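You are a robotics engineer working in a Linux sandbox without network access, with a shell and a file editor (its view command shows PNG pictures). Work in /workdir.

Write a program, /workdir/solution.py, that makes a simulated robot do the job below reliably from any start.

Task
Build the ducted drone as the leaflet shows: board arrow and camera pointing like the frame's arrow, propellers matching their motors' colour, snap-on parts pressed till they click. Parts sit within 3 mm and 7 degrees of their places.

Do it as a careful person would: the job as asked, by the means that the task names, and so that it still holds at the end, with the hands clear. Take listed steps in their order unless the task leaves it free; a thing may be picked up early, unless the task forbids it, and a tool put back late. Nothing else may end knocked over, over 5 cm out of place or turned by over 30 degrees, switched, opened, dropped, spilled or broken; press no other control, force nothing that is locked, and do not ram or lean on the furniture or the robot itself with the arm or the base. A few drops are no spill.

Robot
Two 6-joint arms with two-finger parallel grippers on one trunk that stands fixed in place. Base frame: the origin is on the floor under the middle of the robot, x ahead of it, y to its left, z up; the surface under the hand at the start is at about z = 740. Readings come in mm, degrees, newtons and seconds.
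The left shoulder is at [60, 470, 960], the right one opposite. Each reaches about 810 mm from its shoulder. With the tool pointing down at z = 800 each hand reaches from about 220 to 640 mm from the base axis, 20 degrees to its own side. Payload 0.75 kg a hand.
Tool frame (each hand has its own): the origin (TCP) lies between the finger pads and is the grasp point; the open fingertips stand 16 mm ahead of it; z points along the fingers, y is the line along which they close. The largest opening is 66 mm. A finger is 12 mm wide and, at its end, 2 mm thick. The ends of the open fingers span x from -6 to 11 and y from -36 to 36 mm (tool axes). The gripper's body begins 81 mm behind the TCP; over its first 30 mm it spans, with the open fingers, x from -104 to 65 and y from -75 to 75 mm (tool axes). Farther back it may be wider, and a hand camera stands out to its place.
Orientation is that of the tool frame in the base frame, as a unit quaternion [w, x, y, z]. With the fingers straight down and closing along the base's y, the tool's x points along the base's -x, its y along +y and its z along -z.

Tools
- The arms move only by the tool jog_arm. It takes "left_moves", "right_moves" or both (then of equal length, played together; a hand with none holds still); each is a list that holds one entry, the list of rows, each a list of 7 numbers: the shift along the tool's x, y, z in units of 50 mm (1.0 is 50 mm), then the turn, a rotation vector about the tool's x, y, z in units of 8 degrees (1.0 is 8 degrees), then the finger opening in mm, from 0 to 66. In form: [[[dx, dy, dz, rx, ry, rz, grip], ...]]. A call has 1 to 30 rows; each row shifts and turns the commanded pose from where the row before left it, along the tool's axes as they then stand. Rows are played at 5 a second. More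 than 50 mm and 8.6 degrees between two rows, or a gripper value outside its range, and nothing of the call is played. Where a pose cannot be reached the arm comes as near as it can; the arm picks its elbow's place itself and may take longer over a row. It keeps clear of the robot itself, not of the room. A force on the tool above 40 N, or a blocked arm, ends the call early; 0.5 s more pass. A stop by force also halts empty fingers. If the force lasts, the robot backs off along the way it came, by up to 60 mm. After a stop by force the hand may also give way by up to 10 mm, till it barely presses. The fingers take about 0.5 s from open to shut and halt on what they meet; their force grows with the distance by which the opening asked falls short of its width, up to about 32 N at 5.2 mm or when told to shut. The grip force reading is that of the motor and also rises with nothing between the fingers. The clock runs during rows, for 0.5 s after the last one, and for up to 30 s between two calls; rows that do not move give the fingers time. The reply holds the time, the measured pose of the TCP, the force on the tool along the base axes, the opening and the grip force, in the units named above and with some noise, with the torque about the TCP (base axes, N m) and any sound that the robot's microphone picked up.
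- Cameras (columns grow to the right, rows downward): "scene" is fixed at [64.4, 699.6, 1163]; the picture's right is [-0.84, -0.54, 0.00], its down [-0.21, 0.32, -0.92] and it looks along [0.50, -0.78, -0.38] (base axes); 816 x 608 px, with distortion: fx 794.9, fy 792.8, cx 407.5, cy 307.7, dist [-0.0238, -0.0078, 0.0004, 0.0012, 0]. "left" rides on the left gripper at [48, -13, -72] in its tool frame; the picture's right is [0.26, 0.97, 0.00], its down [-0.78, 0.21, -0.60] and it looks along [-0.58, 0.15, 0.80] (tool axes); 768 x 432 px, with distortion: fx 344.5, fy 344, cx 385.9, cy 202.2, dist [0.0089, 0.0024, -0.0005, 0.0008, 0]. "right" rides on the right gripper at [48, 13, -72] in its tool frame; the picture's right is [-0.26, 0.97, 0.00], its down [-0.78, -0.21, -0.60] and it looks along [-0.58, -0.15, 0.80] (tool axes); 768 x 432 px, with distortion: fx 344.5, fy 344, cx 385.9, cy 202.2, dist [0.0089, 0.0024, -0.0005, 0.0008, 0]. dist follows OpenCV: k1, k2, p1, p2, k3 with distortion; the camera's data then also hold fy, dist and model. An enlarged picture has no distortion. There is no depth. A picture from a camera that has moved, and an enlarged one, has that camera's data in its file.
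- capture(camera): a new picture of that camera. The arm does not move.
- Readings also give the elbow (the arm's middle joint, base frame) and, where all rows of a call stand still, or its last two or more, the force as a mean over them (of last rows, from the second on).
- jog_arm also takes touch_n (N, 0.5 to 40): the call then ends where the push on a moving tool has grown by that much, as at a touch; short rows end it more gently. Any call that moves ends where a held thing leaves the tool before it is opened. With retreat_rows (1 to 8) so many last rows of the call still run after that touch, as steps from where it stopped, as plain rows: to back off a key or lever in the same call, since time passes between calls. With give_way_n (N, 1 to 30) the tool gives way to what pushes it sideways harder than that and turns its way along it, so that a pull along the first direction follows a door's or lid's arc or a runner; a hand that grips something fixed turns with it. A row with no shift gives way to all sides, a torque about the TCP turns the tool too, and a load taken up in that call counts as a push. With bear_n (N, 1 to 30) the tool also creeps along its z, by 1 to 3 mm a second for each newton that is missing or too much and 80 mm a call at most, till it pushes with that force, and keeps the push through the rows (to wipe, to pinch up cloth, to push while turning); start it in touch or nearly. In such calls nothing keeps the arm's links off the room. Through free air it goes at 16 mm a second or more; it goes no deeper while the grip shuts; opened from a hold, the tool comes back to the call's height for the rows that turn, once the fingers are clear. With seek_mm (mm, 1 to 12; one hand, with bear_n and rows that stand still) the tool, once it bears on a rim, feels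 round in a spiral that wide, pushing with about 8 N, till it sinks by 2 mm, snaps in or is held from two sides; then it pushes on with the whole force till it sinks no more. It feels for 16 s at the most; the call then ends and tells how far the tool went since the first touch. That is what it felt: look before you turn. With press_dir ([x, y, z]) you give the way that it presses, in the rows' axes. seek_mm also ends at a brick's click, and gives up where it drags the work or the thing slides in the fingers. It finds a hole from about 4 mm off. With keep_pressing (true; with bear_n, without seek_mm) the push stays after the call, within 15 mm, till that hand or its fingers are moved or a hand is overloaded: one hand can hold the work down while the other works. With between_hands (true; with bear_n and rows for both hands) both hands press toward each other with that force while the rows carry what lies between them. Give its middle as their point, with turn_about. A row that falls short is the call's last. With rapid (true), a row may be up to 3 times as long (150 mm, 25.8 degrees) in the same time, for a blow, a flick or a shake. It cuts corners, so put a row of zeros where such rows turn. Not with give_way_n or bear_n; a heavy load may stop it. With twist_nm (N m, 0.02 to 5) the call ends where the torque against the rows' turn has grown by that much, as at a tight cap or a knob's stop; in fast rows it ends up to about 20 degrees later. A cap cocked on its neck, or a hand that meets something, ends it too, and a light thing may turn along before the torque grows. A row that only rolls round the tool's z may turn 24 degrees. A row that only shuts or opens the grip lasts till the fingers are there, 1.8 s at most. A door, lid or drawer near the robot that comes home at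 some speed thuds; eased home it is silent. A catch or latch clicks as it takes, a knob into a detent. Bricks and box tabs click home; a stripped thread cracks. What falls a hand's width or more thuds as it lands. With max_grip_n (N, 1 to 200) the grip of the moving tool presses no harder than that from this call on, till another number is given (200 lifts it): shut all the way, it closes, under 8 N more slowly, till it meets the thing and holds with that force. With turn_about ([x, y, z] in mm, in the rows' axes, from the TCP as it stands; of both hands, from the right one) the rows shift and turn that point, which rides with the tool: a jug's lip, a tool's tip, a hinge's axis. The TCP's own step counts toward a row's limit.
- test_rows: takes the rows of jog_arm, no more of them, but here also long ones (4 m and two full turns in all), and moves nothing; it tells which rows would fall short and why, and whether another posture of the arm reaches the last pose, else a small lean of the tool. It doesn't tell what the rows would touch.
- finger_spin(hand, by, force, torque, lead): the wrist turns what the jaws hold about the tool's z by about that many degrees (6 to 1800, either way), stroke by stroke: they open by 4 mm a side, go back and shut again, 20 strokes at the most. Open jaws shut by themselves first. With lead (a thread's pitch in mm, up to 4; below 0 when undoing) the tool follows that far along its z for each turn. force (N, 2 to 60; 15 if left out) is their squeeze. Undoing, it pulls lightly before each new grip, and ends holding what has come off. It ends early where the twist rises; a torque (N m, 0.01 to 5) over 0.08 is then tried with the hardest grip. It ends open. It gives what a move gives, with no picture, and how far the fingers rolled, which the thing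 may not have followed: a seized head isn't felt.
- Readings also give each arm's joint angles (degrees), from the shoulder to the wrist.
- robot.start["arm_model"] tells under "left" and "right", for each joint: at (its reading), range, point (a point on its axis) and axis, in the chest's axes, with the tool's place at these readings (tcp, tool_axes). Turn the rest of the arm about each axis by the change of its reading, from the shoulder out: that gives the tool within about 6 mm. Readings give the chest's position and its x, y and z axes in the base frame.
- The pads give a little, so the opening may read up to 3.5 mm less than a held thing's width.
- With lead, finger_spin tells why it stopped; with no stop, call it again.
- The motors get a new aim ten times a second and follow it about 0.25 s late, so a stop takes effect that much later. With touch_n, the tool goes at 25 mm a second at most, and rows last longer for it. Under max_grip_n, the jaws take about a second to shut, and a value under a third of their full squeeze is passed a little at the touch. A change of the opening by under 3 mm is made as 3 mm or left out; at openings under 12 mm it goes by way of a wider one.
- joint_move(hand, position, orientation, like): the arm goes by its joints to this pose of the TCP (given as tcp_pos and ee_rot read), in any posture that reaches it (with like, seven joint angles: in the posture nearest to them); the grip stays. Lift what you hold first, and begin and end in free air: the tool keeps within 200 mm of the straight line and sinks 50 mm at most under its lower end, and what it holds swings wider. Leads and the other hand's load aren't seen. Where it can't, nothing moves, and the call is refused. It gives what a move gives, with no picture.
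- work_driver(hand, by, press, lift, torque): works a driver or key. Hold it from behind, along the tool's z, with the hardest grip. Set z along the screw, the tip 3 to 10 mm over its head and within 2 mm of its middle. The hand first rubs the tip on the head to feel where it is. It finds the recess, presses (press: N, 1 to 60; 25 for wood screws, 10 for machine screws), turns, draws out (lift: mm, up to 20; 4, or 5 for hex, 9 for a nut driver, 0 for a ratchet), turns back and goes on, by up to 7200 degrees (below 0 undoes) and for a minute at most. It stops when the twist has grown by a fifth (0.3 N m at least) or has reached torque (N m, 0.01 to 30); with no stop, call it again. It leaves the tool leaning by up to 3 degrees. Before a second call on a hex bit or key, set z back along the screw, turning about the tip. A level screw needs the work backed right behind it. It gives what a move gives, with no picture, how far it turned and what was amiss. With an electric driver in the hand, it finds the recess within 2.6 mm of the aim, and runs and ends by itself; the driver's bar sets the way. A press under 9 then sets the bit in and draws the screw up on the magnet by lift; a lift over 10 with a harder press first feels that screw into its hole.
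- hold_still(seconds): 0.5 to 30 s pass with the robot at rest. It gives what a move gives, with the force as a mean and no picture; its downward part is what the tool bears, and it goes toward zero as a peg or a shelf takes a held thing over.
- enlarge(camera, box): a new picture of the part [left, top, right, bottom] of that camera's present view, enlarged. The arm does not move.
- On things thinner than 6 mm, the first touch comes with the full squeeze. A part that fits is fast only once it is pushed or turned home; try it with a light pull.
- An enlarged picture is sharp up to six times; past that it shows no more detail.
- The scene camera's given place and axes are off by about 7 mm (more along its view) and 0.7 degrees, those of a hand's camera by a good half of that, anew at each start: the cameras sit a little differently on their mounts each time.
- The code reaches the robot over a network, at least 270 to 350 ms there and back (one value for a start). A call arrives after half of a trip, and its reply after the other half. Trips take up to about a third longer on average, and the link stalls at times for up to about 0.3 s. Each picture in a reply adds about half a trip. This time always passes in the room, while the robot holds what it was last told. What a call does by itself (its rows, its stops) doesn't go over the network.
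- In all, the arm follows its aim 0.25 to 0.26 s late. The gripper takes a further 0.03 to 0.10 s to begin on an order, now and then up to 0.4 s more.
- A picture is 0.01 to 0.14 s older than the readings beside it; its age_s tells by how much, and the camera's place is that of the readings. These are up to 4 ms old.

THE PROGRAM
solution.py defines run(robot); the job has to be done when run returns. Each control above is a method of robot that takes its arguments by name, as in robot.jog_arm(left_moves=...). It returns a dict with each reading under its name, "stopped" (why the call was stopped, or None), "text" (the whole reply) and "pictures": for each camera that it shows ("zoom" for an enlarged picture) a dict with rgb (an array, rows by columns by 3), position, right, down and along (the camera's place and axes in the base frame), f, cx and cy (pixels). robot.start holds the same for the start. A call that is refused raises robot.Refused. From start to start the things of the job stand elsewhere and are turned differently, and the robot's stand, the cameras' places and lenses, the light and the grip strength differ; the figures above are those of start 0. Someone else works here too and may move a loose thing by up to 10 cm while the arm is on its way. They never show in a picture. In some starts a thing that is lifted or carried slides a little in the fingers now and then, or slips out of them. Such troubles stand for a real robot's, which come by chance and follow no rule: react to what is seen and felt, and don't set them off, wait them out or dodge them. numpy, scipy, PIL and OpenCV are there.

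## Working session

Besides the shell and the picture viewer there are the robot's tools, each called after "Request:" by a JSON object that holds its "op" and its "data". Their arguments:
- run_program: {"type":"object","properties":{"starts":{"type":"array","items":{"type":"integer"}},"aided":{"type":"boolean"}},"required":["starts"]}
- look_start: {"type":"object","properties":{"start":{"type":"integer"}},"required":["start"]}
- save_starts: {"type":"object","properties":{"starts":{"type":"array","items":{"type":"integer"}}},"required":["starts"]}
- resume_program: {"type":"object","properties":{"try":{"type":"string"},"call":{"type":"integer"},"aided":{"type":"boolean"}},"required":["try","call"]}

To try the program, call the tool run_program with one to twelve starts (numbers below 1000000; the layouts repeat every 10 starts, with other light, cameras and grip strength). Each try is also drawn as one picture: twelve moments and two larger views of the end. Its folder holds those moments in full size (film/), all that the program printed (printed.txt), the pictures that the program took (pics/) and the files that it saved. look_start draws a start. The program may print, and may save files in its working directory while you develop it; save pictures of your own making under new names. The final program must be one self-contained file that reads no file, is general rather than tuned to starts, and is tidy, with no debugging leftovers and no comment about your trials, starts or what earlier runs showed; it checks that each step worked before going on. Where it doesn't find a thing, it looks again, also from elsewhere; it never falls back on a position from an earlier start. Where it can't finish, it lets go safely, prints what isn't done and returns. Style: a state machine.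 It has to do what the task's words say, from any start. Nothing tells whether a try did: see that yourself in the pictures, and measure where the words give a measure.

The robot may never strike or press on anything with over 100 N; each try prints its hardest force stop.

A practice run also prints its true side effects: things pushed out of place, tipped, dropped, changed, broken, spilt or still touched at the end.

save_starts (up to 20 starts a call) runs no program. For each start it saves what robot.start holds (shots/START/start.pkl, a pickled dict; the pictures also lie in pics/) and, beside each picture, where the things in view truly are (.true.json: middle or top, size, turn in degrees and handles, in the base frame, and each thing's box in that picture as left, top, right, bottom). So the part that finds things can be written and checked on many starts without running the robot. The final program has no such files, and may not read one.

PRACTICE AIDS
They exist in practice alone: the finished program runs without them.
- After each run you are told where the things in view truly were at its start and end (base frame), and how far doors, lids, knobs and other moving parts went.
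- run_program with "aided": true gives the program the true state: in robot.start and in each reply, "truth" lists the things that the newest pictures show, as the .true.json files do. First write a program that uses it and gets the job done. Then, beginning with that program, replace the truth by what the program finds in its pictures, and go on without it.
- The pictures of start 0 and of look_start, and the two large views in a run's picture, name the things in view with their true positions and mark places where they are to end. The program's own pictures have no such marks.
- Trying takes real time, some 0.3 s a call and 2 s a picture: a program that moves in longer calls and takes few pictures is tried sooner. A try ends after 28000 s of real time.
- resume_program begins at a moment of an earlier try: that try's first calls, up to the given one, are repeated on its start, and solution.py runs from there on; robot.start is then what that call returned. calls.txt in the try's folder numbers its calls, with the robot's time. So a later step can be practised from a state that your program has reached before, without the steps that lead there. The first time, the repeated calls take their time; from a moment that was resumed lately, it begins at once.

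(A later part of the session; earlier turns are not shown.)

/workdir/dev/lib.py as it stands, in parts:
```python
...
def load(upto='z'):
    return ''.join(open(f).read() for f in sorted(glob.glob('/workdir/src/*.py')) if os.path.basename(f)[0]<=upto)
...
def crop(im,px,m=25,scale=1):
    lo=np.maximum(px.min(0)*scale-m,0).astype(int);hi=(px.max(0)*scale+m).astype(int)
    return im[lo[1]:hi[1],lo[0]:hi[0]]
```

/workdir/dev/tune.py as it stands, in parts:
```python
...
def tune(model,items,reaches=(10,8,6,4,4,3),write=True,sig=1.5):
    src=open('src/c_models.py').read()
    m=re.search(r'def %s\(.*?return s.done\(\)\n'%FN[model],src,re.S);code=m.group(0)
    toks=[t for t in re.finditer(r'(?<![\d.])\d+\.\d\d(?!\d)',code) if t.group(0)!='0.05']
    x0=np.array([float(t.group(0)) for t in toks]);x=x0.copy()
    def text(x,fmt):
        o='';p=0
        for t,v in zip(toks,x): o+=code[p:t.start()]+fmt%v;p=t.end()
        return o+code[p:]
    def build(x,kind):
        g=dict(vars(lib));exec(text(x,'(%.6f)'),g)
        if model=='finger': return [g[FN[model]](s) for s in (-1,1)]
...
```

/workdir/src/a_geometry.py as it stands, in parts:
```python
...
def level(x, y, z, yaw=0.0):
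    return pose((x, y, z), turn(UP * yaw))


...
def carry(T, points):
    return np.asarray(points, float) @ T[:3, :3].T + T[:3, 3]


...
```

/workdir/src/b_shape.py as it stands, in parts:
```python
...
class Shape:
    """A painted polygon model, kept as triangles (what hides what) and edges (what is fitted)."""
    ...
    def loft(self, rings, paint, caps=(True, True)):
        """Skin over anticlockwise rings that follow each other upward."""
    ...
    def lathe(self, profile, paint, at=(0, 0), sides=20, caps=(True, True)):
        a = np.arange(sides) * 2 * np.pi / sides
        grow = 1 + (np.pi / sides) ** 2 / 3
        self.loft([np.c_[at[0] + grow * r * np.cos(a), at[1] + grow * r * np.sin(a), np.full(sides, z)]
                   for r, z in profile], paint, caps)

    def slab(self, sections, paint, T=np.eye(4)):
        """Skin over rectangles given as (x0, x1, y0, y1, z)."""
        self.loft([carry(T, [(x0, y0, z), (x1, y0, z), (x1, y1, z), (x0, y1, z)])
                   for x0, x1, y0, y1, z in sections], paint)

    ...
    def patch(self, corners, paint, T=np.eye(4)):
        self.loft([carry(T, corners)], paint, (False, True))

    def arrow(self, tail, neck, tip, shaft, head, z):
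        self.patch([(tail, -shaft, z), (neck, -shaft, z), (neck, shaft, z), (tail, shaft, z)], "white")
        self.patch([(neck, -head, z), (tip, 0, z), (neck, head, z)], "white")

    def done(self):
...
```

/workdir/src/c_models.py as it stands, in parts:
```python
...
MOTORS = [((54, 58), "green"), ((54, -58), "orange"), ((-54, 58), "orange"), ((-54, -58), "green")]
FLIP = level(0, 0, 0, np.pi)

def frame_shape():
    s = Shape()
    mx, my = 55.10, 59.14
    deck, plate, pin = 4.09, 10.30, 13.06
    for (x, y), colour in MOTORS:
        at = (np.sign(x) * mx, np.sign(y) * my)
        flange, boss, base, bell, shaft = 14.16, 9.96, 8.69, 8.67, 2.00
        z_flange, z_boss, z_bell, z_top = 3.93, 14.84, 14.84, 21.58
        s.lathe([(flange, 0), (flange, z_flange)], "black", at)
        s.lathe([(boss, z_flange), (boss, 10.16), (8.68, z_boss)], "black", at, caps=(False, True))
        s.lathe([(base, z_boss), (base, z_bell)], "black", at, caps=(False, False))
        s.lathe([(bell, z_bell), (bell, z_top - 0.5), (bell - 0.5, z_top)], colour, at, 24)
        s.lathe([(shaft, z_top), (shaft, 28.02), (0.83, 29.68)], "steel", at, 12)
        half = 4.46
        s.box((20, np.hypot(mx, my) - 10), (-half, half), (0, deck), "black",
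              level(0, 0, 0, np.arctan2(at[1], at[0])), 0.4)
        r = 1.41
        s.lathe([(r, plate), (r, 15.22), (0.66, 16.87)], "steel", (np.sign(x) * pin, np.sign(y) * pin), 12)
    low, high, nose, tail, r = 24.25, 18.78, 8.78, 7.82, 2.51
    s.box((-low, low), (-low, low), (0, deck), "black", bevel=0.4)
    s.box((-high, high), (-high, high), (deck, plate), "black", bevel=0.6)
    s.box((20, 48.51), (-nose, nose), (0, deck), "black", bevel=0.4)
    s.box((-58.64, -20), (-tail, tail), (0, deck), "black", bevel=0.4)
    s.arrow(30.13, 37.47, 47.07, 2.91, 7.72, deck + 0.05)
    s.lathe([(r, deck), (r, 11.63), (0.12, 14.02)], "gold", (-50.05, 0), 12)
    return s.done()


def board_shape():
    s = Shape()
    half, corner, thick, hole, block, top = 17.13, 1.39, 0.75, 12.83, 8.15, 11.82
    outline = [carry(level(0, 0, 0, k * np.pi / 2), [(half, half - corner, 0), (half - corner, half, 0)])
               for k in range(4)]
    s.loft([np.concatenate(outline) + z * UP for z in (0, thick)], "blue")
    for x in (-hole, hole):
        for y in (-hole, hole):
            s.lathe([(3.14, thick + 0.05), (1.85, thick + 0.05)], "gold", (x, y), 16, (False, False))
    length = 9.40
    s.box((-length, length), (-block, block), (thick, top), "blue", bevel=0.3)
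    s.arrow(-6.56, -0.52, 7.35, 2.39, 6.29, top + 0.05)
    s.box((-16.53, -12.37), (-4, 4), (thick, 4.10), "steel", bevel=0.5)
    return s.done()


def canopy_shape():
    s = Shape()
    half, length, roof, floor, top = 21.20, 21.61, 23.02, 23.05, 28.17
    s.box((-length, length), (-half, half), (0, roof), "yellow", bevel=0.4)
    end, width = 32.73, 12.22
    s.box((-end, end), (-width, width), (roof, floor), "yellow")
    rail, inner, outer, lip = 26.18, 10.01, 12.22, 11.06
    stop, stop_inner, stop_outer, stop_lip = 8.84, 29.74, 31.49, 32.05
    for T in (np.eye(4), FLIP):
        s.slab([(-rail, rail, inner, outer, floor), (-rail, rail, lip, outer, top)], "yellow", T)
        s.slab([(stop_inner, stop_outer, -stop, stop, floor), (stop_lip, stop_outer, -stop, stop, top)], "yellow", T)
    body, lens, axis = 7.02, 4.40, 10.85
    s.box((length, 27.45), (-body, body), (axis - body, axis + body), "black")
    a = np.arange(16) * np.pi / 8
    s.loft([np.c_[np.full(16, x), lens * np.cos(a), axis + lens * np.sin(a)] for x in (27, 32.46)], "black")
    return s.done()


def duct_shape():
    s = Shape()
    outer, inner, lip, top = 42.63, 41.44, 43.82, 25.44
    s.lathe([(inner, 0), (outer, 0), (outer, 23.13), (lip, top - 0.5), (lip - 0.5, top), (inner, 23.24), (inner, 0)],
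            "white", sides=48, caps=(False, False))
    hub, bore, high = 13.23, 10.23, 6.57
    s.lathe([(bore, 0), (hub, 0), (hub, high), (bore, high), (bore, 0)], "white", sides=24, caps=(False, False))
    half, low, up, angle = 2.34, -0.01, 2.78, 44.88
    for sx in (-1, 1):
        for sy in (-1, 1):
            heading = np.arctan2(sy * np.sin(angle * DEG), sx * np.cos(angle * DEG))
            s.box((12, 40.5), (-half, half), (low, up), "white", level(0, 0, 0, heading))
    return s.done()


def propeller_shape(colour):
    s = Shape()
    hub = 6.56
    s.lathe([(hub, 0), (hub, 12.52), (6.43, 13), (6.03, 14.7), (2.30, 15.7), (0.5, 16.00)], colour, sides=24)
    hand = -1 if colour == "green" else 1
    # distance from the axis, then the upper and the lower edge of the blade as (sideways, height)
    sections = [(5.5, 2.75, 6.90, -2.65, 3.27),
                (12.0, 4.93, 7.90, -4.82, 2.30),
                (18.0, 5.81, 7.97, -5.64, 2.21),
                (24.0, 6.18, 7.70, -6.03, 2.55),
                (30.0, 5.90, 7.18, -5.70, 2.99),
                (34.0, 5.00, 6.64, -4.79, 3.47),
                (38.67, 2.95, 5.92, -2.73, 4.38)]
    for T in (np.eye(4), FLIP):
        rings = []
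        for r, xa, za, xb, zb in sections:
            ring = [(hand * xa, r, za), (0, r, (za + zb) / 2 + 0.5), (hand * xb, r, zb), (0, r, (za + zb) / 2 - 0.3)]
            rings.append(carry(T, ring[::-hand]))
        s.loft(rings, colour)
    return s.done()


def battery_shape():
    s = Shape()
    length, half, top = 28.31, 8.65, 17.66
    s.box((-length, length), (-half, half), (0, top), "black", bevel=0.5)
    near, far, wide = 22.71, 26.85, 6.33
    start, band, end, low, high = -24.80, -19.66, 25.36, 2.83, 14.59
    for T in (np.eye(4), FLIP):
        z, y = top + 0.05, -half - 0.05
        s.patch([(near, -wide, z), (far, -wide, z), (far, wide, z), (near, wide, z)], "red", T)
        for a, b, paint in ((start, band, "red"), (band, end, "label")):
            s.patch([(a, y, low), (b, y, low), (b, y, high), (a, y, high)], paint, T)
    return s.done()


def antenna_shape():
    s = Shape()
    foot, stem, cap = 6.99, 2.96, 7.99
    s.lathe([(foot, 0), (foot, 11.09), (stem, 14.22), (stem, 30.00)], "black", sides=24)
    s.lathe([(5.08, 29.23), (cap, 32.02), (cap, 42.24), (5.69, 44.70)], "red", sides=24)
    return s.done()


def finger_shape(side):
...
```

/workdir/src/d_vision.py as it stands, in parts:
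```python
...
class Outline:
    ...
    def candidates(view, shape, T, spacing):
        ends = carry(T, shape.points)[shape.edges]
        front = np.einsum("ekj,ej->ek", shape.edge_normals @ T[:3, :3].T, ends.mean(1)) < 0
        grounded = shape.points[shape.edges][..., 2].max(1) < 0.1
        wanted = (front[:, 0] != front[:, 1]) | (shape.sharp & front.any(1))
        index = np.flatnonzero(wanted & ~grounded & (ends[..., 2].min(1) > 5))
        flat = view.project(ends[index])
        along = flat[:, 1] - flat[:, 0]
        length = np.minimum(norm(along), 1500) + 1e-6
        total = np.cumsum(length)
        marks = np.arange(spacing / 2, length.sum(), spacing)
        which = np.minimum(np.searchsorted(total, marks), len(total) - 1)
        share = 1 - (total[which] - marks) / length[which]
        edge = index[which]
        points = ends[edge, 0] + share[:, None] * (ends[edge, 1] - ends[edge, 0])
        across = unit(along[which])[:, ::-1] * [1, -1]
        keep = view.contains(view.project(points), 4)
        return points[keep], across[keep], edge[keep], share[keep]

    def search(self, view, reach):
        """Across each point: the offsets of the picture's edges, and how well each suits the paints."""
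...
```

View /tmp/a.png

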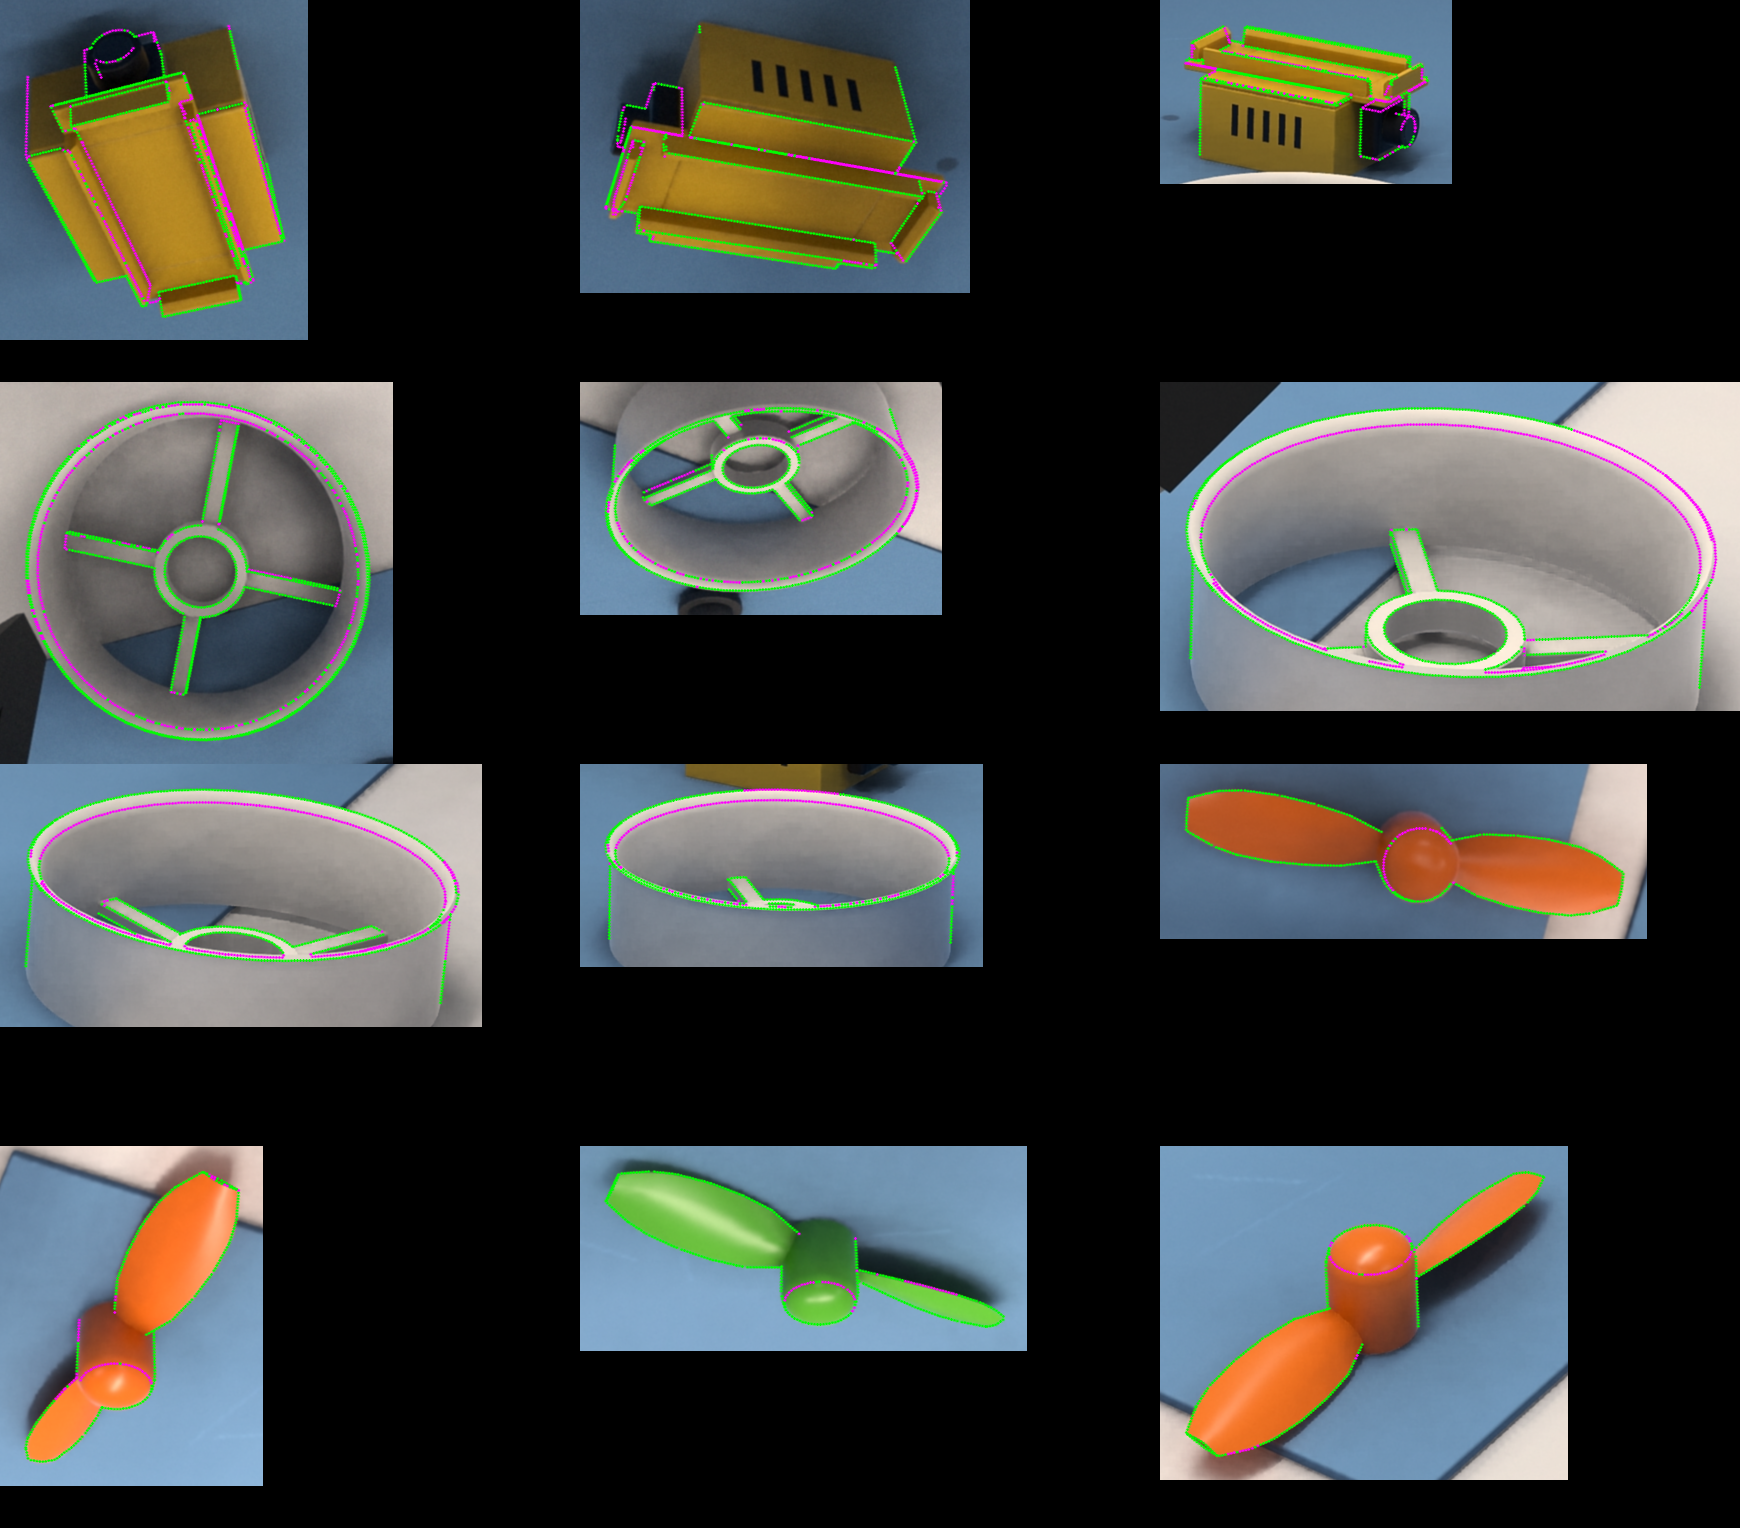

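```bash
cd /workdir; python3 - <<'E'
import re
s=open('src/d_vision.py').read()
s=s.replace("""        grounded = shape.points[shape.edges][..., 2].max(1) < 0.1
""","").replace("wanted & ~grounded & ","wanted & ")
open('src/d_vision.py','w').write(s)
s=open('src/c_models.py').read()
def rep(name,new):
    global s
    m=re.search(r'def %s\(.*?return s.done\(\)\n'%name,s,re.S);s=s[:m.start()]+new.lstrip('\n')+s[m.end():]
rep('frame_shape','''
def frame_shape():
    s = Shape()
    under, deck, plate, pin = 0.50, 4.50, 10.60, 12.75
    for (x, y), colour in MOTORS:
        flange, boss, base, bell, shaft = 13.90, 9.80, 7.80, 8.50, 2.00
        z_flange, z_boss, z_bell, z_top = 4.40, 13.00, 15.30, 21.80
        s.lathe([(flange, 0), (flange, z_flange)], "black", (x, y))
        s.lathe([(boss, z_flange), (boss, 10.60), (8.60, z_boss)], "black", (x, y), caps=(False, True))
        s.lathe([(base, z_boss), (base, z_bell)], "black", (x, y), caps=(False, False))
        s.lathe([(bell, z_bell), (bell, z_top - 0.5), (bell - 0.5, z_top)], colour, (x, y), 24)
        s.lathe([(shaft, z_top), (shaft, 28.10), (0.80, 29.80)], "steel", (x, y), 12)
        half, r = 4.40, 1.40
        s.box((20, 70), (-half, half), (under, deck), "black", level(0, 0, 0, np.arctan2(y, x)), 0.4)
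        s.lathe([(r, plate), (r, 15.40), (0.65, 17.10)], "steel", (np.sign(x) * pin, np.sign(y) * pin), 12)
    low, high, nose, tail, r = 23.80, 18.45, 8.60, 7.70, 2.50
    s.box((-low, low), (-low, low), (under, deck), "black", bevel=0.4)
    s.box((-high, high), (-high, high), (deck, plate), "black", bevel=0.6)
    s.box((20, 47.60), (-nose, nose), (under, deck), "black", bevel=0.4)
    s.box((-57.60, -20), (-tail, tail), (under, deck), "black", bevel=0.4)
    s.arrow(29.60, 36.80, 46.20, 2.85, 7.60, deck + 0.05)
    s.lathe([(r, deck), (r, 12.00), (0.50, 14.00)], "gold", (-49.10, 0), 12)
    return s.done()
''')
rep('board_shape','''
def board_shape():
    s = Shape()
    half, corner, thick, hole, block, top = 17.00, 1.38, 1.60, 12.75, 8.10, 12.60
    outline = [carry(level(0, 0, 0, k * np.pi / 2), [(half, half - corner, 0), (half - corner, half, 0)])
               for k in range(4)]
    s.loft([np.concatenate(outline) + z * UP for z in (0, thick)], "blue")
    for x in (-hole, hole):
        for y in (-hole, hole):
            s.lathe([(3.12, thick + 0.05), (1.84, thick + 0.05)], "gold", (x, y), 16, (False, False))
    length = 9.30
    s.box((-length, length), (-block, block), (thick, top), "blue", bevel=0.3)
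    s.arrow(-6.50, -0.50, 7.30, 2.38, 6.25, top + 0.05)
    s.box((-16.40, -12.30), (-4, 4), (thick, 4.80), "steel", bevel=0.5)
    return s.done()
'''.replace('12.75','12.750'))
rep('canopy_shape','''
def canopy_shape():
    s = Shape()
    half, length, roof, floor, top = 21.5, 21.70, 23.00, 23.40, 28.70
    s.box((-length, length), (-half, half), (0, roof), "yellow", bevel=0.5)
    end, width = 32.70, 12.30
    s.box((-end, end), (-width, width), (21.50, floor), "yellow")
    rail, inner, outer, lip = 26.30, 10.00, 12.30, 11.00
    stop, stop_inner, stop_outer, stop_lip = 8.90, 29.60, 32.20, 30.50
    for T in (np.eye(4), FLIP):
        s.slab([(-rail, rail, inner, outer, floor), (-rail, rail, lip, outer, top)], "yellow", T)
        s.slab([(stop_inner, stop_outer, -stop, stop, floor), (stop_lip, stop_outer, -stop, stop, top)], "yellow", T)
    body, lens, axis = 7.00, 4.50, 11.00
    s.box((length, 27.50), (-body, body), (axis - body, axis + body), "black")
    a = np.arange(16) * np.pi / 8
    s.loft([np.c_[np.full(16, x), lens * np.cos(a), axis + lens * np.sin(a)] for x in (27, 32.50)], "black")
    return s.done()
''')
rep('duct_shape','''
def duct_shape():
    s = Shape()
    outer, inner, lip, foot, top = 41.40, 39.90, 42.5, 1.00, 25.50
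    wall = [(outer, foot), (outer, top - 3), (lip, top - 0.7), (lip - 0.3, top - 0.1), (lip - 0.9, top),
            (lip - 1.6, top - 0.5), (inner + 0.3, top - 2), (inner, top - 5), (inner, foot), (outer, foot)]
    s.lathe(wall, "white", sides=48, caps=(False, False))
    hub, bore, high = 12.85, 9.95, 7.00
    s.lathe([(bore, 0), (hub, 0), (hub, high), (bore, high), (bore, 0)], "white", sides=24, caps=(False, False))
    half, low, up = 2.25, 0.50, 3.40
    for k in range(4):
        s.box((12, 40.5), (-half, half), (low, up), "white", level(0, 0, 0, (k + 0.5) * np.pi / 2))
    return s.done()
''')
rep('propeller_shape','''
def propeller_shape(colour):
    s = Shape()
    hub, shoulder, dome = 6.45, 12.00, 4.00
    arc = np.linspace(0, 1.45, 6)
    s.lathe([(hub, 0), *zip(hub * np.cos(arc), shoulder + dome * np.sin(arc))], colour, sides=24)
    hand = -1 if colour == "green" else 1
    # distance from the axis, then the upper and the lower edge of the blade as (sideways, height)
    sections = [(5.5, 2.70, 6.90, -2.60, 3.25),
                (12.0, 4.85, 7.90, -4.75, 2.30),
                (18.0, 5.70, 7.95, -5.55, 2.20),
                (24.0, 6.10, 7.70, -5.95, 2.55),
                (30.0, 5.75, 7.15, -5.60, 3.00),
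                (34.0, 4.80, 6.60, -4.60, 3.50),
                (38.0, 2.90, 5.90, -2.70, 4.35)]
    for T in (np.eye(4), FLIP):
        rings = []
        for r, xa, za, xb, zb in sections:
            ring = [(hand * xa, r, za), (0, r, (za + zb) / 2 + 0.5), (hand * xb, r, zb), (0, r, (za + zb) / 2 - 0.3)]
            rings.append(carry(T, ring[::-hand]))
        s.loft(rings, colour)
    return s.done()
''')
rep('battery_shape','''
def battery_shape():
    s = Shape()
    length, half, top = 29.0, 8.90, 18.00
    s.box((-length, length), (-half, half), (0, top), "black", bevel=0.5)
    near, far, wide = 23.25, 27.50, 6.50
    start, band, end, low, high = -25.40, -20.10, 26.00, 2.90, 15.00
    for T in (np.eye(4), FLIP):
        z, y = top + 0.05, -half - 0.05
        s.patch([(near, -wide, z), (far, -wide, z), (far, wide, z), (near, wide, z)], "red", T)
        for a, b, paint in ((start, band, "red"), (band, end, "label")):
            s.patch([(a, y, low), (b, y, low), (b, y, high), (a, y, high)], paint, T)
    return s.done()
''')
rep('antenna_shape','''
def antenna_shape():
    s = Shape()
    foot, stem, cap = 7.00, 2.96, 8.0
    s.lathe([(foot, 0), (foot, 11.10), (stem, 14.20), (stem, 30)], "black", sides=24)
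    s.lathe([(5.00, 29.30), (cap, 32.00), (cap, 42.25), (5.70, 44.80)], "red", sides=24)
    return s.done()
''')
open('src/c_models.py','w').write(s)
E
python3 dev/tune.py dev/cal0.pkl canopy duct prop frame board battery antenna >/dev/null; python3 dev/tune.py dev/cal0.pkl canopy duct prop board battery antenna; python3 dev/tune.py dev/cal0.pkl frame
python3 - <<'E'
import pickle
from PIL import Image
P=pickle.load(open('/workdir/runs/005_start0/pics.pkl','rb'))
a=Image.fromarray(P['can_b_z']['rgb']).crop((230,90,610,370)).resize((950,700),Image.BICUBIC)
b=Image.fromarray(P['sc_canopy0']['rgb']).crop((310,220,590,390)).resize((950,577),Image.BICUBIC)
c=Image.fromarray(P['sc_frame0']['rgb']).crop((430,350,670,590)).resize((700,700),Image.BICUBIC)
d=Image.fromarray(P['sc_frame0']['rgb']).crop((180,230,480,420)).resize((700,443),Image.BICUBIC)
W=Image.new('RGB',(1650,1277));W.paste(a,(0,0));W.paste(b,(0,700));W.paste(c,(950,0));W.paste(d,(950,700));W.save('/tmp/b.png')
E
```

```text
canopy 21.41>21.41 23.86>23.88 23.90>23.92 28.80>28.82 32.24>32.26 12.55>12.55 22.04>22.07 26.10>26.10 9.65>9.64 12.47>12.47 11.27>11.27 9.01>9.01 29.51>29.50 32.15>32.15 30.83>30.84 7.39>7.41 5.26>5.27 12.68>12.72 26.99>26.98 33.42>33.44
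  q [0.55 0.6  0.7 ]
duct 41.33>41.33 39.73>39.74 0.11>0.70 25.18>24.59 12.87>12.86 9.96>9.96 6.70>6.11 2.26>2.26 0.12>-0.48 3.02>2.44
  q [0.62 0.58 0.62 0.7  0.68]
prop 6.44>6.45 11.22>11.07 4.78>4.93(0.3) 1.66>1.68 2.73>2.74 5.77>5.71 2.64>2.65 2.14>2.10 4.90>4.91 6.74>6.70 4.82>4.80 1.21>1.17 5.73>5.75 6.77>6.73 5.60>5.59 1.15>1.11 6.07>6.08 6.51>6.46 5.97>5.95 1.48>1.44 5.72>5.74 5.97>5.93 5.57>5.57 1.96>1.92 4.68>4.70 5.39>5.37 4.53>4.51 2.47>2.43 2.85>2.87 4.77>4.71 2.71>2.68 3.27>3.23
  q [0.73 0.67 0.71 0.72 0.69]
board 17.01>17.01 1.32>1.32 1.56>1.56 8.10>8.09 12.58>12.58 3.12>3.12 1.84>1.84 9.34>9.34 6.52>6.51 0.52>0.51 7.30>7.31 2.38>2.38 6.25>6.23 16.44>16.45 12.32>12.31 4.91>4.92
  q [0.71 0.78 0.77]
battery 8.93>8.92 18.20>18.23 23.25>23.25 27.50>27.50 6.55>6.53 25.40>25.40 20.14>20.15 25.90>25.90 3.24>3.24 15.12>15.14
  q [0.76 0.65 0.61]
antenna 6.99>6.99 2.96>2.96 11.92>11.95 15.05>15.08 5.09>5.10(0.4) 30.03>30.10(0.3) 32.82>32.89 43.02>43.11 5.68>5.71 45.50>45.54
  q [0.7  0.75]
frame 0.39>0.38 3.76>3.74 9.88>9.87 12.81>12.81 13.88>13.88 9.77>9.77 8.51>8.52 8.50>8.51 1.96>1.96 3.60>3.59 11.87>11.85 14.30>14.29 20.93>20.91 10.12>10.13 8.51>8.51 27.24>27.19 0.77>0.83 28.88>28.81 4.37>4.37 1.38>1.39 14.82>14.67 0.64>0.66 16.32>16.29 23.77>23.76 18.40>18.39 8.65>8.64 7.70>7.70 2.46>2.45 47.55>47.57 57.45>57.46 29.54>29.53 36.74>36.75 46.17>46.16 2.86>2.86 7.58>7.56 11.14>11.13 0.27>0.19 13.45>13.43 49.01>49.03
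  q [0.69 0.72 0.68 0.66 0.71 0.7  0.73]
```

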